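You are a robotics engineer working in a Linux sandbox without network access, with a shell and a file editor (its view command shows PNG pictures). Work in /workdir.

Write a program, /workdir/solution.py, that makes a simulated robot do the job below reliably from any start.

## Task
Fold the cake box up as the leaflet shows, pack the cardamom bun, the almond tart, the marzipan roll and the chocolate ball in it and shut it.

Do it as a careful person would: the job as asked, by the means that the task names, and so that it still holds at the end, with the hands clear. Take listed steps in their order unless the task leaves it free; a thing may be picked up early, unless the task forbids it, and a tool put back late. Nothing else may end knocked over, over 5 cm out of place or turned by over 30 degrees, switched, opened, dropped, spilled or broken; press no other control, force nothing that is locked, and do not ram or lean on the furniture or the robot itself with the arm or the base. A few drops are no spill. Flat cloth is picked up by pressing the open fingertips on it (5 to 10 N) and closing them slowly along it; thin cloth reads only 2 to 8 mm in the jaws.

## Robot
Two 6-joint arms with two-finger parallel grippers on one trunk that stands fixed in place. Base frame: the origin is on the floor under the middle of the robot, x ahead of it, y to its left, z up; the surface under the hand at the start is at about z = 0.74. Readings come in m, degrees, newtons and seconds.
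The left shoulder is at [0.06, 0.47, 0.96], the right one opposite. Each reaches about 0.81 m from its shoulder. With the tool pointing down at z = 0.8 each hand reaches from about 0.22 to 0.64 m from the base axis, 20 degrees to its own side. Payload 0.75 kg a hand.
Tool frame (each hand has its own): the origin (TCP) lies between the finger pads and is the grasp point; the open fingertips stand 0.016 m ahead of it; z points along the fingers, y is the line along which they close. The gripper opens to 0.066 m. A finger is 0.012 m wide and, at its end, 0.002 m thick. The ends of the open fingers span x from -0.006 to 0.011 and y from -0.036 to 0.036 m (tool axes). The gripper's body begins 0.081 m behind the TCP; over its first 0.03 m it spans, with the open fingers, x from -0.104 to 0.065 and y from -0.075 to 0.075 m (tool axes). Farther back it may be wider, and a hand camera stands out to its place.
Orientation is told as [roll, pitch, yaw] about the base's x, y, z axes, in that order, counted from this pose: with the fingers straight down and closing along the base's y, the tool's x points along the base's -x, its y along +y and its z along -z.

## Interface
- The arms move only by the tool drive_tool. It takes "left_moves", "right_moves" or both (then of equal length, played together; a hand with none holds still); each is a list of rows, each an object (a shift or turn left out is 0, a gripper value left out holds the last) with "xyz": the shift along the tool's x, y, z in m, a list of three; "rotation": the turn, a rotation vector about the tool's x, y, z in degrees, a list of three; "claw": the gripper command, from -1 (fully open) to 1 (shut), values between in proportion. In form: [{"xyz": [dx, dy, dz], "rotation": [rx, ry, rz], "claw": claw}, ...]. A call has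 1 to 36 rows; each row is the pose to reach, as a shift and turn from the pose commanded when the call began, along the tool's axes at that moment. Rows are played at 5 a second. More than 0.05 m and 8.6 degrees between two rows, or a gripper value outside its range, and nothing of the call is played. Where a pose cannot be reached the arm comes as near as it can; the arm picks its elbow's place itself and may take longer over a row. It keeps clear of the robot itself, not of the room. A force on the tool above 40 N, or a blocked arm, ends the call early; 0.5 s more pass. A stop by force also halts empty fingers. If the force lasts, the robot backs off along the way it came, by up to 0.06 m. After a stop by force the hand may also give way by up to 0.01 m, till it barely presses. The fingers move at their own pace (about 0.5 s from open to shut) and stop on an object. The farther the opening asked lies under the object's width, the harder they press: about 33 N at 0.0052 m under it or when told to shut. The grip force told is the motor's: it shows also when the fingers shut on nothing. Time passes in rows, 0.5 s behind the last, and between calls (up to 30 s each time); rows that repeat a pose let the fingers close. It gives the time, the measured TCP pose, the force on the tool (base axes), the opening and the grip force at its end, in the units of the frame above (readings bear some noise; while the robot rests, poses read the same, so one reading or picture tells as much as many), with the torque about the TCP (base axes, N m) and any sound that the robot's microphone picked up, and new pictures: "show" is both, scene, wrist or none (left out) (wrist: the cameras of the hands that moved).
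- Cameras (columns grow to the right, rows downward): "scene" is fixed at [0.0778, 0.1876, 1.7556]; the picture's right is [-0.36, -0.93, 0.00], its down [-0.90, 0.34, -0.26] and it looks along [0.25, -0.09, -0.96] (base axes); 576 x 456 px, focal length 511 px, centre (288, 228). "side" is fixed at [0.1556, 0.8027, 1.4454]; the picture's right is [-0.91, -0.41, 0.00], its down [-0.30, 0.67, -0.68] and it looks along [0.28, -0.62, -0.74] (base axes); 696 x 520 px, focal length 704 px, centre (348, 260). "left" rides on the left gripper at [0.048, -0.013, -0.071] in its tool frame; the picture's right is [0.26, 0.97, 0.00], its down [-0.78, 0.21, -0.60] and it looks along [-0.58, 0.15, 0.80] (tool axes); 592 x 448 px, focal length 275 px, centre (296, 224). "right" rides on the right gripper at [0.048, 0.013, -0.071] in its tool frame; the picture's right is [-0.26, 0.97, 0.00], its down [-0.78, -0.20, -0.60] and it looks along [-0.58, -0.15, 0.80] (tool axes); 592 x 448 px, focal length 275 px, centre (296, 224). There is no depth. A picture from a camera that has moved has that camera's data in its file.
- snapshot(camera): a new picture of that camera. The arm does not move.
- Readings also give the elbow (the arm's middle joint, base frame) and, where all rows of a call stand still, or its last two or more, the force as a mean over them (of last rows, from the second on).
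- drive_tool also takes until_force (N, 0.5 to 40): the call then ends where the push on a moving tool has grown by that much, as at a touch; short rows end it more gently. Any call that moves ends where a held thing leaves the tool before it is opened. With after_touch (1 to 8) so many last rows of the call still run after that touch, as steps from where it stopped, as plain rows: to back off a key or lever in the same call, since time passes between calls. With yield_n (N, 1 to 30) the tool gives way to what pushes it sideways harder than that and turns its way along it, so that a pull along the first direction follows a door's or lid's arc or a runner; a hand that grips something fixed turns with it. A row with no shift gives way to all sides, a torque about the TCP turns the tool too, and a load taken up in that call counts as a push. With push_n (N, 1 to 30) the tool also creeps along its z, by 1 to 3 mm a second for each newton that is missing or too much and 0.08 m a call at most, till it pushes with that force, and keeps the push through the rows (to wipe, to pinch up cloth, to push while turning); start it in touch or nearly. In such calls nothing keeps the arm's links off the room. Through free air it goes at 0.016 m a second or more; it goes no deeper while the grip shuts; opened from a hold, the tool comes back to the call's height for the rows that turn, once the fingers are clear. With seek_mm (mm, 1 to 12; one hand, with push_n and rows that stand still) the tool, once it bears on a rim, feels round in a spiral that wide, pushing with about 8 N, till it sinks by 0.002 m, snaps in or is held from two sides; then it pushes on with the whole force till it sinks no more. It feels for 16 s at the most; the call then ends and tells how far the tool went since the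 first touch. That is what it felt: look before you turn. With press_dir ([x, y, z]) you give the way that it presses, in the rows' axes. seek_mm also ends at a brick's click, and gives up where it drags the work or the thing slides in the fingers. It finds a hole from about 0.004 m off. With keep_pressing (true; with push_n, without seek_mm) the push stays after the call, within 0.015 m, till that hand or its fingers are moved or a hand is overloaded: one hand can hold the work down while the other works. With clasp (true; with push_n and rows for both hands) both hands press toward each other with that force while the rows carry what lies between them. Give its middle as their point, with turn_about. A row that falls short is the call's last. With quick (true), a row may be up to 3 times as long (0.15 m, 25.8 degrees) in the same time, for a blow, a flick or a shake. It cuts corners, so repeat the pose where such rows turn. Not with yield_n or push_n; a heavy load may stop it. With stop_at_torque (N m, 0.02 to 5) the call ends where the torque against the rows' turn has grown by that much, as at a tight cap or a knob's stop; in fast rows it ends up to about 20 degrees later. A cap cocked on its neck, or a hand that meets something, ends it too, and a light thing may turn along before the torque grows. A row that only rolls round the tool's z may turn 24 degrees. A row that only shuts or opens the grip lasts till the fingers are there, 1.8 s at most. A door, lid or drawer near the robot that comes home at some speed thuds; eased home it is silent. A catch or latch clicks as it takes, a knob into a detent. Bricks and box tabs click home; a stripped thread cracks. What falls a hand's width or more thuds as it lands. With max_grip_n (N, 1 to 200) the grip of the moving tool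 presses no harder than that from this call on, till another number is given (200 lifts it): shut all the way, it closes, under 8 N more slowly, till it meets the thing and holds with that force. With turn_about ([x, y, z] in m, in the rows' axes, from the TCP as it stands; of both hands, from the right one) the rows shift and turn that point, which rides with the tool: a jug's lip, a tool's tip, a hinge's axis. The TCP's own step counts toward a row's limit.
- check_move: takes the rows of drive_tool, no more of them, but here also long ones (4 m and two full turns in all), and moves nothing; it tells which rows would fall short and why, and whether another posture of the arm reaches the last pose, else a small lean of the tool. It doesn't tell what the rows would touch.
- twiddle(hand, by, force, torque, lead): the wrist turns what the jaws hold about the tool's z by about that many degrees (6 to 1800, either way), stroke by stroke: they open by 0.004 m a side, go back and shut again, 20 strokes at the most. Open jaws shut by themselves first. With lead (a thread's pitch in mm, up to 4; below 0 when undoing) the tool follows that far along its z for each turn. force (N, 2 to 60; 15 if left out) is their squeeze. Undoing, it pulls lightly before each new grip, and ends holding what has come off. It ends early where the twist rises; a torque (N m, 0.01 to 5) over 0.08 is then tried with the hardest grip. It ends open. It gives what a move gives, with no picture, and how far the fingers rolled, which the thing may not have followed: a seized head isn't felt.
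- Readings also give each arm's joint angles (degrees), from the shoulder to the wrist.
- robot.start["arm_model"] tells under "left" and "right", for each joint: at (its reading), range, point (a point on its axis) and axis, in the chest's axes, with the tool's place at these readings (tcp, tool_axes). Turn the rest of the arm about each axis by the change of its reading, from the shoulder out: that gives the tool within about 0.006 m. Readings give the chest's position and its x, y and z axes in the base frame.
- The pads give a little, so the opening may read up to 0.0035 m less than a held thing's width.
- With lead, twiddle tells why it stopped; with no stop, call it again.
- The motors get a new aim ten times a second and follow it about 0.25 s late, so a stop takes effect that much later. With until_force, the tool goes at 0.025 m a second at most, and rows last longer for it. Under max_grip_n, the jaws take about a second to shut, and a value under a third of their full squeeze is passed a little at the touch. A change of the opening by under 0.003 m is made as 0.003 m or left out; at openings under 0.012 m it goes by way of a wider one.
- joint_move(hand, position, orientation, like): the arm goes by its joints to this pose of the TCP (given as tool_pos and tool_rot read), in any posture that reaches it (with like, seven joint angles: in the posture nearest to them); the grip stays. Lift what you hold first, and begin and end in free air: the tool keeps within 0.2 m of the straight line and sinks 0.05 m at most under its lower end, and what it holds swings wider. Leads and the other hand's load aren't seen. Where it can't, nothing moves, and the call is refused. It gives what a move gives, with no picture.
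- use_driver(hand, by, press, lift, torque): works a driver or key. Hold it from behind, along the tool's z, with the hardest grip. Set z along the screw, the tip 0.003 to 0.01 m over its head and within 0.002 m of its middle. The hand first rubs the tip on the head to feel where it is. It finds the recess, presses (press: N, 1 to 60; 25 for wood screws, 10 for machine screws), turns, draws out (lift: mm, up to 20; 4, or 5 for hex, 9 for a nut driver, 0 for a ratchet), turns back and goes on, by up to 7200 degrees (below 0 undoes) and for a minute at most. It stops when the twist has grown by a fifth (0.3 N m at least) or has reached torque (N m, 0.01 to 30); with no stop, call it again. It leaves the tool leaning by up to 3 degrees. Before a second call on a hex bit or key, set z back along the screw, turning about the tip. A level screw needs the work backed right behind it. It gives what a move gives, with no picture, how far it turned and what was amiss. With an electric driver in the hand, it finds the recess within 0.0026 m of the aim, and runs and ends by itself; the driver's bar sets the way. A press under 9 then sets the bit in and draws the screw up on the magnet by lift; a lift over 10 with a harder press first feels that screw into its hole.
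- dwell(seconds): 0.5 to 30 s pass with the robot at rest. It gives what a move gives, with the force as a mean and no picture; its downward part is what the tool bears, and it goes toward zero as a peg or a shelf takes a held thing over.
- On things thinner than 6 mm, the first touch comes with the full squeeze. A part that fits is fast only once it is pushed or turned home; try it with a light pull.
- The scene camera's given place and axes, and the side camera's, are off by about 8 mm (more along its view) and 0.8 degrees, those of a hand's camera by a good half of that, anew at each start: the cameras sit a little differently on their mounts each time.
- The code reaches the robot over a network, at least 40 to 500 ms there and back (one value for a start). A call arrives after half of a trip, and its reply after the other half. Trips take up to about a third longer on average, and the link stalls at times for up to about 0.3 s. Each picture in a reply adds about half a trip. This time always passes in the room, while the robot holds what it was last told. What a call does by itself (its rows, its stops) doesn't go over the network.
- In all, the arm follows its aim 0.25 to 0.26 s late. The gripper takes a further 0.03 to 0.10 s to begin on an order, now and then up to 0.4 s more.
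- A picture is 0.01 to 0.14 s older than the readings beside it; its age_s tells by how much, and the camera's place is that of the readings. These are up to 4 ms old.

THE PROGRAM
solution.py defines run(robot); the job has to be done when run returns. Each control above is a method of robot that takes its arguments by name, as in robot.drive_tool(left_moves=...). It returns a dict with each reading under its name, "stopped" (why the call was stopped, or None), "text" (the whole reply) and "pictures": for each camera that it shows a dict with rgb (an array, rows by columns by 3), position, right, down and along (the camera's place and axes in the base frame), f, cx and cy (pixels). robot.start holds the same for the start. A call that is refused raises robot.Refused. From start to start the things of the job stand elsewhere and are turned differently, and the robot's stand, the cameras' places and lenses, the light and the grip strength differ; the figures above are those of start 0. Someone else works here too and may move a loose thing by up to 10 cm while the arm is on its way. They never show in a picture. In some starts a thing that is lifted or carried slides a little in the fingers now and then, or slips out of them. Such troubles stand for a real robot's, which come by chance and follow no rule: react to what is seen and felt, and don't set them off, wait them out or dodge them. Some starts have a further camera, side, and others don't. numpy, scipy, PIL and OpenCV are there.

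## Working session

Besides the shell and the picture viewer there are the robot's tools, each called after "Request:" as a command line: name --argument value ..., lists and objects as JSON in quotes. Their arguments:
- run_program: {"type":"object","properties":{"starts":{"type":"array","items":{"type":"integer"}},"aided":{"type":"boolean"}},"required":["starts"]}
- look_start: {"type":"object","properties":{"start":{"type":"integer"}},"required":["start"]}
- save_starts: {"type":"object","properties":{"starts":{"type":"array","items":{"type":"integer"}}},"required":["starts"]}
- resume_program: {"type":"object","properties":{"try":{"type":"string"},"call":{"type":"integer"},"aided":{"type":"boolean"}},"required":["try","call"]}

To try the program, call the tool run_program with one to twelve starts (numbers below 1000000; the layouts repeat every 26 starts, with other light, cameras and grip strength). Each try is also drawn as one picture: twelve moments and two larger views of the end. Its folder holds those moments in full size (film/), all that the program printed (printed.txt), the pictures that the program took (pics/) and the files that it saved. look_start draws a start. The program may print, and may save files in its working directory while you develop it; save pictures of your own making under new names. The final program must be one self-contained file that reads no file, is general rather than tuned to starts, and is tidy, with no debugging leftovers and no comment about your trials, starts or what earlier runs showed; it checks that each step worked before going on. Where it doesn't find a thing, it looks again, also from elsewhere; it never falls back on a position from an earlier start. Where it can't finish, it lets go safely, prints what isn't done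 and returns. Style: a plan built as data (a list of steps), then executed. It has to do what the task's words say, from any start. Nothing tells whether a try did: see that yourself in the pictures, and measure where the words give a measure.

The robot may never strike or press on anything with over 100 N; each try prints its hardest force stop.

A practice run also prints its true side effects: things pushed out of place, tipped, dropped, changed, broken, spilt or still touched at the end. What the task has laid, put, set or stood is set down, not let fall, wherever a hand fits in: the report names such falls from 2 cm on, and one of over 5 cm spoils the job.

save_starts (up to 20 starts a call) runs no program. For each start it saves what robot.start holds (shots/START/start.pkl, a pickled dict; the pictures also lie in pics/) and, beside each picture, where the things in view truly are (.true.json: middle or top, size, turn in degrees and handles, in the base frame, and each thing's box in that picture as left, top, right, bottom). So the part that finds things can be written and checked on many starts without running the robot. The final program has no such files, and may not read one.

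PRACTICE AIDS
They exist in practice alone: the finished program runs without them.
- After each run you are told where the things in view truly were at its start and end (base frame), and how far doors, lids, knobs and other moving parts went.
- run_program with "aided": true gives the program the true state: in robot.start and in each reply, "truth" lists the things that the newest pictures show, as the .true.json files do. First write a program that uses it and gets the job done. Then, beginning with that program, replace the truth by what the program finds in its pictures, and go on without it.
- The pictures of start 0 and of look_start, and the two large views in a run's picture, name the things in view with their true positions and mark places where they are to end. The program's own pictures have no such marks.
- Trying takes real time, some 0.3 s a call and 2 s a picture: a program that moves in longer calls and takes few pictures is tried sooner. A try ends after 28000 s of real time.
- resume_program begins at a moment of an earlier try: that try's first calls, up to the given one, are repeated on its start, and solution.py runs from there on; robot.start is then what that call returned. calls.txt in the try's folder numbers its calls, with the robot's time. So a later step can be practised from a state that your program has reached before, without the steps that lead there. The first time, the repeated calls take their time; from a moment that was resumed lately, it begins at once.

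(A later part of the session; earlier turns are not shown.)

```bash
cd /workdir && for s in 166 173; do echo "## $s"; sed -n '/=== STEP 14/,$p' runs/083_start$s/log.txt | cut -c1-190 | head -70; done
```

```text
## 166
=== STEP 14 roll the inner wall over and click it home 1334 t1510
  1336 travel<carry l 1513.1 [-99.1 0.7 84.4] e 4.0 0.7 2.4 / 0.3 -1.0 0.3 ff 0 0 0 F 9 -10 -4 b 4 w 40.0 0.0
  FIT 1337 ['l'] 5 match 1.00 0.2 0.2 0.2 cpu 0.0
GLANCE l 1337 t1513 363 216 -0 d -1.7 0.4 0.4 fw48 iw23 f62 rs83 rfe81 rbe81 rw90 ls75 lfe85 lbe82 lw90 
  1339 carry<roll_front l 1515.9 [-98.7 0.5 23.3] e 4.5 0.5 1.3 / 0.2 -1.2 -0.3 ff 0 0 0 F 3 -1 6 b -2 w 40.0 0.1
  1341 carry<roll_front l 1518.0 [-99.5 1.0 21.4] e 3.6 1.0 -0.6 / 0.3 -1.0 -0.4 ff 0 0 0 F 1 -2 6 b -2 w 2.2 29.7
  1343 carry<roll_front l 1519.5 [-88.6 1.0 23.4] e 2.8 1.0 0.4 / 0.7 -0.6 -0.7 ff 0 0 0 F -8 7 4 b -6 w 2.2 19.4
  1345 carry<roll_front l 1522.2 [-88.0 2.3 85.0] e 3.4 2.3 2.0 / 0.5 -0.9 -0.5 ff 0 0 0 F -0 2 -10 b -2 w 40.0 0.2
  1347 travel<look l 1525.4 [-7.3 1.6 120.9] e -0.9 1.6 0.9 / -0.0 -0.0 -0.4 ff 0 0 0 F -13 8 0 b -6 w 66.0 0.0
  FIT 1349 ['l', 's'] 10 match 0.90 3.8 -0.7 -0.6 cpu 0.1
--- carry<roll_front 1349 t1525 366 216 -1 d -1.9 0.4 0.3 fw47 iw23 f62 rs83 rfe81 rbe81 rw90 ls88 lfe85 lbe82 lw90 
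  1351 travel<carry l 1528.9 [98.9 0.4 81.7] e 0.3 0.4 -0.3 / 0.2 -0.2 0.1 ff 0 0 0 F -13 7 1 b -5 w 40.0 0.0
  FIT 1352 ['l'] 5 match 0.87 -1.6 -0.6 0.5 cpu 0.0
GLANCE l 1352 t1529 366 216 -1 d -3.5 -0.3 0.8 fw47 iw23 f62 rs83 rfe81 rbe81 rw90 ls88 lfe85 lbe82 lw90 
  1354 carry<roll_front l 1531.7 [99.6 0.5 21.0] e 1.0 0.5 -1.0 / 0.3 0.1 -0.3 ff 0 0 0 F 4 -1 4 b 0 w 40.0 0.1
  1356 carry<roll_front l 1533.8 [98.2 0.8 19.2] e -0.4 0.8 -2.8 / 0.3 0.1 -0.3 ff 0 0 0 F 2 -1 7 b 2 w 2.2 20.6
  1358 carry<roll_front l 1536.8 [91.7 3.2 22.9] e 0.3 3.2 -0.1 / 0.9 0.1 -0.1 ff 0 0 0 F -15 13 3 b -6 w 2.2 19.9
  1360 carry<roll_front l 1539.5 [90.2 3.3 79.8] e -1.2 3.3 -3.2 / 1.0 0.3 -0.0 ff 0 0 0 F -1 1 -9 b -3 w 40.0 0.1
  1362 travel<look l 1542.6 [8.1 1.7 120.3] e 1.7 1.7 0.3 / 0.6 -0.9 -0.0 ff 0 0 0 F 9 -13 -3 b 2 w 66.0 0.1
  FIT 1364 ['l', 's'] 10 match 0.88 0.4 2.7 -0.3 cpu 0.1
--- carry<roll_front 1364 t1543 337 113 -6 d -1.8 -0.3 0.4 fw46 iw22 f62 rs87 rfe84 rbe81 rw90 ls88 lfe85 lbe82 lw90 
  1366 travel<land l 1548.2 [-2.9 43.1 85.7] e 2.1 -1.9 2.7 / -0.8 -0.3 -0.1 ff 0 0 0 F 11 -9 -6 b 1 w 66.0 0.0
  FIT 1367 ['l'] 5 match 0.88 0.2 -0.7 0.2 cpu 0.0
GLANCE l 1367 t1548 337 113 -6 d -1.5 -0.9 0.6 fw46 iw22 f62 rs87 rfe84 rbe81 rw90 ls88 lfe85 lbe82 lw90 
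  1369 land<hold_down l 1551.2 [-4.0 43.6 14.7] e 1.0 -1.4 1.7 / -0.5 -0.3 -0.2 ff 0 0 0 F 1 0 5 b -1 w 0.0 22.6
  1371 land<hold_down l 1553.0 [-4.7 44.1 3.5] e 0.3 -0.9 0.5 / -0.3 -0.0 -0.2 ff 0 0 0 F -8 7 8 b 1 w 0.0 22.6
  1373 build<hold_down l 1554.5 [-4.3 44.2 2.9] e 0.7 -0.8 -0.1 / 0.6 -1.0 -1.7 ff 0 0 -14 F -3 -3 15 b 12 w 0.0 22.6
  1375 build<hold_down l 1556.0 [-4.2 44.4 2.8] e 0.8 -0.6 -0.2 / 0.9 -1.4 -2.4 ff 0 0 -20 F -3 -5 22 b 22 w 0.0 22.5
  1379 travel<roll_front r 1566.7 [-22.5 -154.6 116.4] e 1.9 1.5 -3.4 / -0.1 -0.3 -0.0 ff 0 0 0 F -2 -6 3 b -0 w 0.0 23.7
  1381 roll_front<lock_front r 1568.6 [-25.4 -157.6 56.5] e -1.0 -1.5 -3.2 / -0.6 -0.1 0.3 ff 0 0 0 F 1 1 5 b -1 w 0.0 24.5
  1383 roll_front<lock_front r 1573.3 [-30.5 -60.7 74.6] e -6.1 -0.8 -7.0 / -1.1 0.3 0.6 ff -0 3 -3 F -8 -19 4 b -3 w 0.0 23.9
  1385 roll_front<lock_front r 1576.0 [-28.8 -48.2 58.5] e -4.1 -2.6 -5.2 / -1.4 -0.3 1.0 ff -0 0 -4 F -8 -13 5 b -1 w 37.2 1.2
  1387 roll_front<lock_front r 1578.7 [-23.7 -43.6 37.0] e 0.8 -5.3 -5.7 / -1.4 -0.2 0.3 ff 0 -0 -4 F -7 -16 5 b -2 w 41.5 0.8
  1389 roll_front<lock_front r 1581.4 [-22.8 -46.1 17.7] e 1.6 -1.5 -1.1 / -0.7 -0.4 0.0 ff 0 -0 -6 F -5 -11 9 b 3 w 34.4 1.4
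  1391 roll_front<lock_front r 1583.5 [-23.6 -50.7 11.7] e 0.8 0.4 -5.3 / -0.1 -0.1 -0.0 ff 0 0 0 F -0 1 -2 b -4 w 29.8 4.0
  1393 roll_front<lock_front r 1585.7 [-24.0 -59.7 8.6] e 0.4 -0.7 -8.3 / -0.5 -0.0 -0.0 ff 0 0 0 F 7 20 0 b 3 w 17.0 10.8
  1395 roll_front<lock_front r 1587.9 [-23.8 -68.0 7.5] e 0.5 -2.2 -9.5 / -0.6 -0.0 -0.0 ff 0 0 0 F 3 9 -5 b 1 w 8.4 17.9
  1397 <genexpr><ease r 1590.0 [-24.3 -65.9 10.7] e 0.1 -1.9 -9.3 / -0.6 -0.0 -0.0 ff 0 0 0 F 9 28 -9 b 3 w 16.1 2.1
  1399 clinch<clinch r 1592.1 [-24.9 -69.0 11.0] e -0.5 -0.1 -9.0 / -0.4 -0.0 0.1 ff 0 0 0 F 9 26 -5 b 6 w 8.1 30.7
  1401 clinch<clinch r 1594.2 [-25.0 -69.1 10.9] e -0.6 -0.3 -9.1 / -0.3 0.2 0.2 ff 0 0 0 F 10 30 -5 b 7 w 8.4 13.4
  1403 build<clinch r 1596.5 [-25.0 -68.9 9.9] e -0.6 -0.3 -0.1 / 0.0 -0.1 0.4 ff 0 0 -16 F -0 3 20 b 23 w 8.7 11.7
  1405 <genexpr><ease r 1598.2 [-25.0 -68.9 9.8] e -0.6 -0.3 -0.2 / 0.0 -0.1 0.4 ff 0 0 0 F -6 -11 8 b 5 w 8.7 12.0
  1407 <genexpr><ease r 1600.7 [-24.1 -65.5 16.8] e 0.3 -1.0 -6.1 / -0.7 0.1 0.2 ff 0 0 0 F 3 10 -8 b -7 w 14.9 1.5
  1409 clinch<clinch r 1602.8 [-24.2 -69.2 17.0] e 0.2 -0.2 -6.0 / -0.4 -0.0 0.2 ff 0 0 0 F 10 28 -2 b 9 w 8.1 31.6
  1411 clinch<clinch r 1604.8 [-24.2 -69.1 17.0] e 0.2 -0.3 -6.0 / -0.3 0.1 0.3 ff 0 0 0 F 9 25 -4 b 7 w 8.4 17.3
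  1413 build<clinch r 1607.0 [-24.2 -68.9 15.1] e 0.2 -0.1 -1.0 / 0.1 -0.1 0.4 ff 0 0 -19 F 3 14 22 b 28 w 8.4 14.1
  1415 <genexpr><ease r 1608.8 [-24.2 -68.8 14.9] e 0.2 -0.0 -1.1 / -0.1 -0.0 0.4 ff 0 0 0 F -6 -12 6 b -1 w 8.4 13.8
  1417 clinch<clinch r 1610.8 [-24.2 -69.3 16.0] e 0.2 -0.4 -7.0 / -0.3 0.1 0.4 ff 0 0 0 F 11 33 -11 b -2 w 8.1 30.7
  1419 clinch<clinch r 1613.0 [-24.3 -69.3 16.5] e 0.1 -0.6 -6.5 / -0.3 0.1 0.4 ff 0 0 0 F 4 13 -13 b -9 w 8.7 11.3
  1421 build<clinch r 1615.2 [-24.7 -69.2 11.0] e -0.3 -0.7 -4.5 / -0.2 -0.1 0.4 ff 0 0 -16 F 1 9 15 b 13 w 9.0 8.7
  1423 build<clinch r 1616.7 [-25.3 -69.1 6.5] e -0.8 -0.8 -9.0 / -0.2 -0.1 0.5 ff 0 0 -22 F 5 24 17 b 20 w 9.3 9.1
  1425 <genexpr><ease r 1618.5 [-25.6 -69.7 5.0] e -1.1 -1.0 -10.5 / -0.3 -0.0 0.5 ff 0 0 0 F -6 -10 -4 b -12 w 8.7 8.2
STOP 1427 stopped in row 12 (right hand): the force on the tool passed its limit
  1427 <genexpr><ease r 1622.5 [-23.5 -85.0 21.2] e 0.0 0.0 0.0 / 0.0 0.0 0.0 ff 0 0 0 F 4 11 1 b 7 w 66.0 0.1
  1429 <genexpr><ease r 1626.4 [-26.6 -42.3 108.6] e -2.1 -2.2 -6.6 / -0.6 0.4 0.2 ff 0 0 0 F -1 -2 -7 b -2 w 65.7 0.0
  1431 <genexpr><ease l 1628.7 [1.0 34.5 120.0] e 6.0 -10.5 27.0 / -2.7 -1.8 0.1 ff 0 0 0 F -2 0 -10 b -3 w 0.0 22.6
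  1435 travel<park r 1637.3 [3.8 -464.4 239.9] e -1.5 -1.0 -0.1 / 1.3 -0.0 0.1 ff 0 0 0 F 9 6 4 b 6 w 65.7 0.0
  1437 travel<look l 1643.3 [6.5 31.4 172.6] e 6.5 -3.6 27.6 / -2.0 -2.4 0.7 ff 0 0 0 F -10 11 -3 b -7 w 65.7 0.0
  FIT 1439 ['l', 's'] 10 match 0.64 -6.7 -2.0 1.8 cpu 0.8
  FIT 1439 ['l', 's'] 30 match 0.94 -4.4 32.1 1.8 cpu 0.8
--- survey<look_at_roll 1439 t1643 334 144 -3 d -2.3 -0.3 0.2 fw44 iw87 f62 rs86 rfe83 rbe80 rw90 ls84 lfe82 lbe81 lw90 
  1441 travel<carry l 1648.1 [99.5 -5.4 99.4] e 5.6 -5.4 17.4 / -1.6 -1.6 0.3 ff 0 0 0 F -13 11 1 b -5 w 39.7 0.1
  FIT 1442 ['l'] 5 match 0.94 0.1 0.5 0.1 cpu 0.0
GLANCE l 1442 t1648 334 144 -3 d -2.2 0.2 0.3 fw44 iw87 f62 rs86 rfe83 rbe80 rw90 ls84 lfe82 lbe81 lw90 
  1444 carry<place l 1650.8 [97.7 -4.7 33.7] e 3.7 -4.7 11.7 / -1.0 -0.7 0.2 ff 0 0 0 F 1 -2 5 b -0 w 39.7 0.1
  1446 carry<place l 1653.0 [95.5 -3.5 27.3] e 1.5 -3.5 5.3 / -0.9 -0.1 0.2 ff 0 0 0 F 2 -2 7 b 2 w 1.9 30.7
  1448 carry<place l 1655.1 [91.6 -4.8 27.5] e 0.2 -4.8 4.5 / -0.9 0.0 0.1 ff 0 0 0 F 12 -11 -5 b 3 w 2.2 19.1
  1450 carry<place l 1657.8 [91.3 -3.8 86.2] e -0.1 -3.8 3.2 / -0.9 0.6 0.0 ff 0 0 0 F 2 -3 -8 b -1 w 40.0 0.0
  1452 travel<look l 1661.2 [8.4 -2.7 126.6] e 2.0 -2.7 6.6 / -1.0 -0.8 0.2 ff 0 0 0 F 9 -12 -4 b 1 w 66.0 0.0
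  FIT 1454 ['l', 's'] 10 match 0.85 -0.3 -2.0 0.3 cpu 0.1
## 173
=== STEP 14 roll the inner wall over and click it home 1724 t1569
  1726 travel<carry l 1571.4 [-104.4 -1.9 85.8] e 3.7 -1.9 3.8 / -0.5 -1.1 0.0 ff 0 0 0 F 2 -3 4 b 9 w 39.8 0.1
  FIT 1727 ['l'] 5 match 0.97 0.4 -1.6 -0.0 cpu 0.0
GLANCE l 1727 t1571 376 213 -2 d 0.1 2.0 0.4 fw48 iw18 f59 rs76 rfe82 rbe81 rw87(-5) ls71 lfe87 lbe81 lw86 
  1729 carry<roll_front l 1573.4 [-107.0 -1.0 21.4] e 1.1 -1.0 -0.6 / 0.2 -0.5 -0.2 ff 0 0 0 F 2 -0 5 b -3 w 39.8 0.0
  1731 carry<roll_front l 1575.2 [-107.2 -0.8 21.5] e 0.9 -0.8 -0.5 / 0.1 -0.4 -0.4 ff 0 0 0 F 1 0 4 b -2 w 2.0 28.8
  1733 carry<roll_front l 1576.5 [-90.3 0.7 22.9] e 1.1 0.7 -0.1 / 0.6 0.0 -0.6 ff 0 0 0 F -8 8 2 b -7 w 2.0 18.1
  1735 carry<roll_front l 1579.6 [-89.2 1.4 85.6] e 2.2 1.4 2.6 / 0.3 -0.4 -0.6 ff 0 0 0 F -2 1 -9 b -1 w 40.2 0.1
  1737 travel<look l 1582.2 [-7.4 2.1 118.0] e -1.0 2.1 -2.0 / 0.9 0.4 0.1 ff 0 0 0 F -12 8 -1 b -7 w 65.9 0.0
  FIT 1739 ['l', 's'] 10 match 0.93 1.9 2.2 -0.2 cpu 0.1
--- carry<roll_front 1739 t1582 378 216 -3 d -0.2 3.5 0.8 fw47 iw18 f59 rs76 rfe82 rbe81 rw87(-5) ls86 lfe87 lbe81 lw86(-3) 
  1741 travel<carry l 1584.7 [103.5 1.0 80.1] e 0.6 1.0 -1.9 / 0.3 -0.1 0.2 ff 0 0 0 F -13 7 3 b -3 w 40.2 0.1
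  FIT 1742 ['l'] 5 match 0.92 -0.3 1.2 -0.2 cpu 0.0
GLANCE l 1742 t1585 378 216 -3 d -0.5 4.7 0.6 fw47 iw18 f59 rs76 rfe82 rbe81 rw87(-5) ls86 lfe87 lbe81 lw86(-3) 
  1744 carry<roll_front l 1586.7 [102.4 0.7 20.7] e -0.5 0.7 -1.3 / 0.1 0.1 -0.2 ff 0 0 0 F 2 -2 5 b -0 w 40.2 0.1
  1746 carry<roll_front l 1588.3 [102.2 1.2 19.3] e -0.7 1.2 -2.7 / 0.2 0.0 -0.2 ff 0 0 0 F 0 0 6 b 0 w 2.3 16.5
  1748 carry<roll_front l 1591.0 [91.3 0.1 22.8] e -0.1 0.1 -0.2 / 0.3 -0.1 0.0 ff 0 0 0 F -13 12 2 b -6 w 2.0 18.0
  1750 carry<roll_front l 1594.5 [91.3 1.1 82.3] e -0.1 1.1 -0.7 / 0.5 0.0 0.1 ff 0 0 0 F -1 1 -8 b -3 w 40.2 0.0
  1752 travel<look l 1597.2 [9.3 -1.1 123.7] e 2.9 -1.1 3.7 / -0.6 -0.8 -0.0 ff 0 0 0 F 8 -12 -3 b 2 w 65.9 0.2
  FIT 1754 ['l', 's'] 10 match 0.84 -1.4 -2.5 0.2 cpu 0.1
--- carry<roll_front 1754 t1597 334 105 -6 d -0.2 2.3 0.9 fw46 iw18 f59 rs89 rfe86 rbe81 rw87(-5) ls86 lfe87 lbe81 lw86(-3) 
  1756 travel<land l 1601.6 [-5.7 43.3 85.2] e -0.7 -1.7 2.2 / -0.5 0.2 -0.1 ff 0 0 0 F 11 -8 -5 b 2 w 65.9 0.1
  FIT 1757 ['l'] 5 match 0.70 0.7 0.3 -0.7 cpu 0.0
GLANCE l 1757 t1602 334 105 -6 d 0.7 2.7 0.1 fw46 iw18 f59 rs89 rfe86 rbe81 rw87(-5) ls86 lfe87 lbe81 lw86(-3) 
  1759 land<hold_down l 1603.8 [-6.7 43.5 12.8] e -1.7 -1.5 -0.2 / -0.3 0.3 -0.2 ff 0 0 0 F 1 -1 4 b -2 w 0.0 22.6
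  1761 land<hold_down l 1605.1 [-6.6 43.9 4.4] e -1.6 -1.1 1.4 / -0.1 0.4 -0.3 ff 0 0 0 F -9 6 10 b 2 w 0.0 22.4
  1763 build<hold_down l 1606.2 [-6.1 43.4 3.9] e -1.1 -1.6 0.9 / 0.5 -1.1 -2.2 ff 0 0 -14 F -2 -3 15 b 16 w 0.0 22.9
  1765 build<hold_down l 1607.2 [-6.1 43.4 3.9] e -1.1 -1.6 0.9 / 0.5 -1.2 -2.3 ff 0 0 -18 F -1 -5 19 b 21 w 0.0 22.7
  1769 travel<roll_front r 1616.8 [-26.1 -157.4 115.1] e -3.5 0.0 -2.5 / -0.4 -0.1 0.6 ff 0 0 0 F -6 -10 3 b -2 w 0.0 22.6
  1771 roll_front<lock_front r 1618.2 [-25.1 -156.9 56.8] e -2.5 0.5 -0.7 / -0.1 -0.3 0.5 ff 0 0 0 F 2 3 5 b -0 w 0.0 22.6
  1773 roll_front<lock_front r 1622.7 [-29.8 -60.8 76.0] e -7.2 -0.9 -5.5 / -0.9 0.6 0.7 ff -0 3 -3 F -8 -19 5 b -3 w 0.0 22.8
  1775 roll_front<lock_front r 1624.9 [-27.7 -46.0 61.7] e -4.8 -0.4 -2.2 / -0.7 -0.3 0.9 ff 0 0 -4 F -6 -11 7 b 1 w 37.4 0.9
  1777 roll_front<lock_front r 1627.2 [-23.8 -42.4 38.1] e -1.2 -4.2 -4.7 / -1.2 -0.3 0.1 ff 0 -0 -4 F -6 -17 5 b -2 w 41.7 0.9
  1779 roll_front<lock_front r 1629.5 [-25.0 -48.2 11.3] e -2.5 -3.6 -7.4 / -1.1 -0.1 -0.1 ff 0 -0 -6 F -7 -18 5 b -3 w 34.3 1.6
  1781 roll_front<lock_front r 1631.1 [-25.0 -49.2 12.8] e -2.5 1.6 -4.1 / -0.1 -0.1 -0.1 ff 0 0 0 F -6 -18 -1 b -9 w 30.4 3.2
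  1783 roll_front<lock_front r 1632.8 [-25.0 -59.7 8.7] e -2.4 -0.6 -8.2 / -0.5 -0.3 0.3 ff 0 0 0 F 7 22 -0 b 10 w 16.8 10.1
  1785 roll_front<lock_front r 1634.4 [-25.0 -67.6 8.5] e -2.4 -1.7 -8.5 / -0.8 -0.1 0.4 ff 0 0 0 F 9 28 -4 b 9 w 8.2 22.1
  1787 <genexpr><ease r 1636.1 [-25.2 -64.4 11.7] e -2.5 -0.4 -8.2 / -0.5 -0.1 0.6 ff 0 0 0 F 5 23 -9 b 1 w 16.0 1.1
  1789 clinch<clinch r 1637.7 [-25.2 -68.2 11.8] e -2.6 0.7 -8.2 / -0.3 -0.1 0.5 ff 0 0 0 F 7 31 -4 b 9 w 8.2 28.7
  1791 clinch<clinch r 1639.4 [-25.2 -68.0 12.0] e -2.6 0.7 -8.0 / -0.3 -0.1 0.5 ff 0 0 0 F 4 15 -5 b 2 w 8.6 12.5
  1793 build<clinch r 1640.7 [-24.7 -68.1 10.9] e -2.1 0.4 -0.1 / 0.2 0.3 0.3 ff 0 0 -16 F 1 4 20 b 24 w 9.0 13.4
  1795 <genexpr><ease r 1641.9 [-25.0 -67.7 10.0] e -2.4 1.0 -1.0 / -0.2 0.1 0.4 ff 0 0 0 F -10 -21 8 b -3 w 8.6 13.1
  1797 clinch<clinch r 1643.8 [-25.4 -68.3 10.3] e -2.8 0.6 -9.7 / -0.4 0.1 0.4 ff 0 0 0 F 2 10 -13 b -11 w 8.2 28.9
  1799 clinch<clinch r 1645.5 [-25.4 -68.2 10.8] e -2.8 0.5 -9.2 / -0.4 0.1 0.4 ff 0 0 0 F 7 25 -13 b -4 w 8.6 15.6
  1801 build<clinch r 1646.7 [-24.7 -68.7 9.7] e -2.1 0.0 -0.1 / 0.1 0.7 0.0 ff 0 0 -19 F 2 8 23 b 26 w 8.6 15.9
  1803 <genexpr><ease r 1648.0 [-25.0 -68.3 9.3] e -2.4 0.4 -0.5 / -0.1 0.2 0.3 ff 0 0 0 F -6 -13 8 b 1 w 8.6 15.5
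  1805 <genexpr><ease r 1650.0 [-23.8 -64.0 17.3] e -1.2 -0.0 -5.6 / -0.5 -0.0 0.3 ff 0 0 0 F 2 6 -8 b -1 w 16.0 1.2
  1807 clinch<clinch r 1651.8 [-23.7 -68.4 17.3] e -1.1 0.5 -5.7 / -0.1 -0.2 0.3 ff 0 0 0 F 9 29 -1 b 11 w 8.2 29.1
  1809 clinch<clinch r 1653.5 [-23.6 -68.2 17.4] e -1.0 0.5 -5.6 / -0.1 -0.3 0.4 ff 0 0 0 F 5 13 -4 b 3 w 8.6 10.4
  1811 build<clinch r 1655.3 [-25.6 -68.5 8.2] e -3.0 -0.2 -8.2 / -0.1 0.6 -0.0 ff 0 0 -16 F 0 2 12 b 7 w 9.4 8.3
  1813 build<clinch r 1656.3 [-27.5 -68.4 3.2] e -5.0 -0.1 -13.1 / -0.1 1.0 -0.1 ff 0 0 -22 F 4 14 12 b 12 w 9.4 8.7
  1815 build<clinch r 1657.4 [-27.5 -68.7 3.1] e -5.0 -0.2 -13.3 / 0.1 1.2 -0.2 ff 0 0 -28 F 8 25 23 b 28 w 9.0 8.6
  1817 build<clinch r 1658.4 [-27.6 -68.6 3.0] e -5.0 -0.1 -13.4 / 0.1 1.3 -0.2 ff 0 0 -25 F 8 22 19 b 23 w 9.0 7.9
  1819 <genexpr><ease r 1659.7 [-28.0 -68.4 3.9] e -5.3 0.1 -12.5 / -0.5 0.3 0.6 ff 0 0 0 F -3 0 -4 b -6 w 9.0 8.0
STOP 1821 stopped in row 12 (right hand): the force on the tool passed its limit
  1821 <genexpr><ease r 1663.5 [-24.0 -85.7 19.3] e 0.0 0.0 0.0 / 0.0 0.0 0.0 ff 0 0 0 F 2 8 1 b 9 w 65.5 0.0
  1823 <genexpr><ease r 1666.7 [-27.2 -43.1 107.1] e -4.4 -2.9 -9.0 / -0.5 0.5 0.5 ff 0 0 0 F -1 -3 -9 b -4 w 65.5 0.0
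  1825 <genexpr><ease l 1668.5 [0.1 36.4 119.2] e 5.1 -8.6 26.2 / -2.9 -2.1 -0.1 ff 0 0 0 F -2 0 -9 b -3 w 0.0 22.1
  1829 travel<park r 1676.4 [8.8 -460.1 236.1] e -0.8 -1.2 -3.9 / 1.6 0.0 -0.3 ff 0 0 0 F 9 5 3 b 6 w 65.5 0.0
  1831 travel<look l 1681.9 [5.0 31.1 169.9] e 5.0 -3.9 24.9 / -2.3 -2.3 0.2 ff 0 0 0 F -8 9 -2 b -6 w 65.9 0.1
  FIT 1833 ['l', 's'] 10 match 0.79 -2.4 -0.6 0.4 cpu 0.6
--- survey<look_at_roll 1833 t1682 331 105 -6 d 0.9 2.6 0.8 fw52(-4) iw106(+3) f59 rs89(-3) rfe87 rbe80 rw87(-5) ls86 lfe87 lbe81 lw86(-3) 
  1835 travel<carry l 1685.0 [98.6 -3.9 97.4] e 4.3 -3.9 15.4 / -1.0 -1.1 0.1 ff 0 0 0 F -6 3 2 b -1 w 40.2 0.1
  FIT 1836 ['l'] 5 match 0.87 -0.3 0.7 0.2 cpu 0.0
GLANCE l 1836 t1685 331 105 -6 d 0.6 3.3 1.0 fw52(-4) iw106(+3) f59 rs89(-3) rfe87 rbe80 rw87(-5) ls86 lfe87 lbe81 lw86(-3) 
  1838 carry<roll_front l 1687.1 [98.9 -5.3 34.0] e 4.5 -5.3 12.0 / -1.1 -1.1 0.2 ff 0 0 0 F 3 -4 5 b 1 w 40.2 0.0
  1840 carry<roll_front l 1688.7 [95.4 -3.7 26.7] e 1.0 -3.7 4.7 / -0.8 -0.3 0.3 ff 0 0 0 F -5 4 3 b -5 w 2.3 17.7
  1842 carry<roll_front l 1690.3 [91.8 -5.4 26.6] e 0.4 -5.4 3.6 / -0.8 -0.4 0.0 ff 0 0 0 F 13 -14 -2 b 4 w 2.0 17.7
  1844 carry<roll_front l 1692.5 [93.3 -0.2 87.7] e 1.9 -0.2 4.7 / -0.4 0.1 -0.1 ff 0 0 0 F -2 1 -7 b -2 w 40.2 0.0
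  1846 travel<look l 1695.4 [8.9 -3.2 129.9] e 2.5 -3.2 9.9 / -1.1 -1.0 0.2 ff 0 0 0 F 9 -12 -2 b 3 w 65.9 0.0
```

```bash
cd /workdir && grep -n "^def " fin/f_fold.py && sed -n '/^def wedge_front/,$p' fin/f_fold.py
```

```text
5:def seat(job, hinge, force, setback, lean=0, width=JAWS):
18:def unseat(job, hinge, bearing):
31:def pinch_up(job, hinge, squeeze, top):
53:def lever_up(job, hinge, most=None):
72:def fold_over(job, hinge, angle):
87:def bend(job, name, goal, spot, most=None):
103:def swing_ear(job, side, end):
143:def turn_in_ear(job, side, end, goal, spot):
158:def hold_floor(job):
162:def wedge_front(job, spot):
187:def straddle(job, place, lean, width, force=(0, 0), claw=None, finger=-1):
194:def clinch(job):
225:def roll_front(job, spot):
277:def look_at_roll(job):
284:def rolled(job):
288:def locked(job):
292:def press_ridge(job):
304:def lock_front(job, spot):
def wedge_front(job, spot):
    """The right hand gets under the raised inner wall and lifts the front wall, while the left holds the floor."""
    place(job, spot)
    hold_floor(job)
    job.loose = [{'front wall': (-2, 70), 'inner wall': (0, 60)}, *({f'{side} side': (60, 99)} for side in SIDES)]
    hinge, edge = Hinge(job, 'front wall', slant=True), 60 + 54 * cos(job.angle('inner wall'))

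    def tip(place, force=(0, 0)):
        return hinge.aim(place, -42, JAWS, force, JAWS / 2)

    def behind(angle, push=1):
        return tip(48 * polar(angle) + 2 * polar(angle - 90) + (0, 1.5), push * min(4, angle / 10) * polar(angle + 90))

    job.travel('right', tip((edge + 8, 70)))
    job.move('right', [tip((edge + 8, 14))], speed=20, hold=1, free=True)
    for aims in ([tip((edge + 6, 4)), tip((edge - 12, 4))], [tip((88, 22), (-1, 2))], [tip((66, 4), (-2, 0))],
                 [tip((57, 8), (-2, 2)), tip((49, 18), (-2, 3)), behind(30)], [behind(45), behind(60)],
                 [behind(72), behind(81)]):
        job.move('right', aims, speed=10, hold=2)
    job.rig.dwell(1.5)
    job.move('right', [behind(66, 0), behind(48, 0), tip((50, 34)), tip((95, 85))], speed=20, hold=1)
    job.lift('left', 0.09)
    job.survey()


def straddle(job, place, lean, width, force=(0, 0), claw=None, finger=-1):
    """The right hand astride the front wall, with its inner (-1) or outer (1) fingertip at a place."""
    near = job.local(np.r_[0.305, job.at(0, -70, 0)[1:]])[0]
    hinge = Hinge(job, 'front wall', (np.clip(near, -55, 0), 0), 270, slant=True)
    return hinge.aim(place, -lean, width if claw is None else claw, force, finger * width / 2)


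def clinch(job):
    """Squeeze the doubled wall and slide the fingers down it, which drags its tabs into their slots."""
    arm, level = job.arms['right'], 17

    def height():
        return job.local(arm.tips()[0])[2]

    def clicked():
        return job.rig.clicks >= 2

    for squeeze, force in ((12, 23), (15, 27), (9, 23)):
        while height() < 10 and level < 28:
            level += 3
            job.ease('right', [straddle(job, (-12, level), 0, 15)], speed=6, hold=4, grip=200)
        job.move('right', [straddle(job, (-8, level), 0, 9, claw=0)], speed=8, hold=4, grip=200)
        if arm.width > 20 or clicked():
            break
        job.move('right', [arm.aim], hold=4, grip=squeeze)
        lower = straddle(job, (-8, height() - 1), 0, 9, claw=0)
        with suppress(Unreachable):
            Bearing(job.rig, 'right', force, lambda _: lower).build(None, clicked)
        job.ease('right', [raised(arm.aim, 0)] * 2, hold=1)
        if clicked():
            job.expect(LOCKED)
            job.loose = []
            break
    aim, gape = raised(arm.aim, 0), 40 if clicked() else JAWS
    job.ease('right', [aim._replace(claw=w) for w in (14, 22, 22, 22, 40, gape, gape)] + [raised(aim, 0.1)], hold=1,
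             grip=200)


def roll_front(job, spot):
    """Push the front wall upright and the inner wall over it and down."""
    if job.angle('left side') < 86:
        place(job, Spot((360, 180, 0), (345, 90, -10), (400, 245, 10)))
        carry(job, job.box[:3].copy(), 'left')
    carry(job, clear_pose(job, spot))
    place(job, spot)
    hold_floor(job)
    tip, job.loose, job.rig.clicks = partial(straddle, job), [ROLL], 0

    def pushing(wall, bend, lean, width=None, force=4, gap=0):
        """The inner fingertip is on the inner wall; with no width given, the outer one is behind the front wall."""
        reach, slope = np.interp(bend, (90, 120, 155), (28, 36, 46)), wall + bend
        top = 53.2 * polar(wall)
        spot = top + 6.7 * polar(wall + min(90, 0.65 * (bend - 20))) + reach * polar(slope)
        gap += 3.5 + (52 - reach) * np.tan(np.radians(np.clip(113 - lean - slope, 0, 40)))
        spot += gap * polar(slope - 90)
        if width is None:
            jaws, out = polar(-lean), polar(wall - 90)
            width = max((top + 2 * out - spot) @ jaws, (2 - spot @ out) / (jaws @ out))
        return tip(spot + (0, 1.5), lean, width, force * polar(min(slope + 90, wall + 185)))

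    def behind(wall, lean=33, width=JAWS, force=2, gap=2):
        """The outer fingertip is on the front wall."""
        return tip(47 * polar(wall) + gap * polar(wall - 90), lean, width, force * polar(wall + 90), finger=1)

    wall, bend = job.angle('front wall'), job.angle('inner wall')
    if bend < 70:
        start = pushing(wall, bend, 30, 0, 0, 20)
        above = raised(start, 0.06)
        stages = [([pushing(wall + 5, bend + 3, 30, 0, 1), pushing(max(70, wall), bend + 12, 30, 0, 3),
                    pushing(85, max(55, bend + 20), 30, 0)], None),
                  ([pushing(87, max(70, bend + 22), 27, 30), pushing(88, 90, 22)], None)]
    else:
        start = behind(wall, force=0, gap=8)
        above = start._replace(place=start.place - 0.06 * start.axes[:, 2])
        stages = [([behind(wall + 10), behind(74), behind(84)], None),
                  ([behind(86, 30, 56), behind(87, 27, 48), behind(87, 24, 41), pushing(88, 95, 20)], None)]
    stages += [([pushing(89, 105, 17), pushing(89, 120, 12)], 14),
               ([pushing(89, 135, 7, force=5), pushing(89, 150, 3, force=6)], None),
               ([tip((-25, 17), 0, 29)], None), ([tip((-20, 17), 0, 22, claw=0)], 15),
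               ([tip((-15, 17), 0, 17, claw=0)], 22)]
    job.travel('right', above)
    job.move('right', [start], speed=20, hold=1, free=True)
    job.expect({'front wall': 52, 'inner wall': 107})
    for aims, grip in stages:
        job.move('right', aims, speed=8, hold=4, grip=grip)
    clinch(job)
    job.lift('left', 0.09)
    look_at_roll(job)


def look_at_roll(job):
    """The front wall stays upright only while the inner wall is down behind it."""
    job.survey()
    if rolled(job):
        job.expect({'inner wall': 180})


def rolled(job):
    return job.angle('front wall') > 80


def locked(job):
    return rolled(job) and job.rig.clicks >= 2


def press_ridge(job):
    """Press on the inner edge of the rolled wall's top, to push tabs that are in their slots home."""
    arm = job.arms['right']
    lean = next((lean for lean in (3, 6, 9) if arm.reaches(job.aim((-15, -66, 110), 90, lean, 180))), 12)

    def pose(_=None):
        return job.aim((-15, -69.5, 58), 90, lean, 180, 0)
    job.land('right', pose, 0.05)
    Bearing(job.rig, 'right', 26, pose).build(None, lambda: locked(job))
    job.lift('right', 0.05)


def lock_front(job, spot):
    if not rolled(job):
        roll_front(job, spot)
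    else:
        place(job, spot)
        job.park('left')
        job.loose = [ROLL]
        job.land('right', lambda: straddle(job, (-20, 13), 0, 34), 0.07)
        clinch(job)
    if rolled(job) and not locked(job):
        job.park('left')
        job.loose = [ROLL]
        press_ridge(job)
    if job.loose:
        look_at_roll(job)
```

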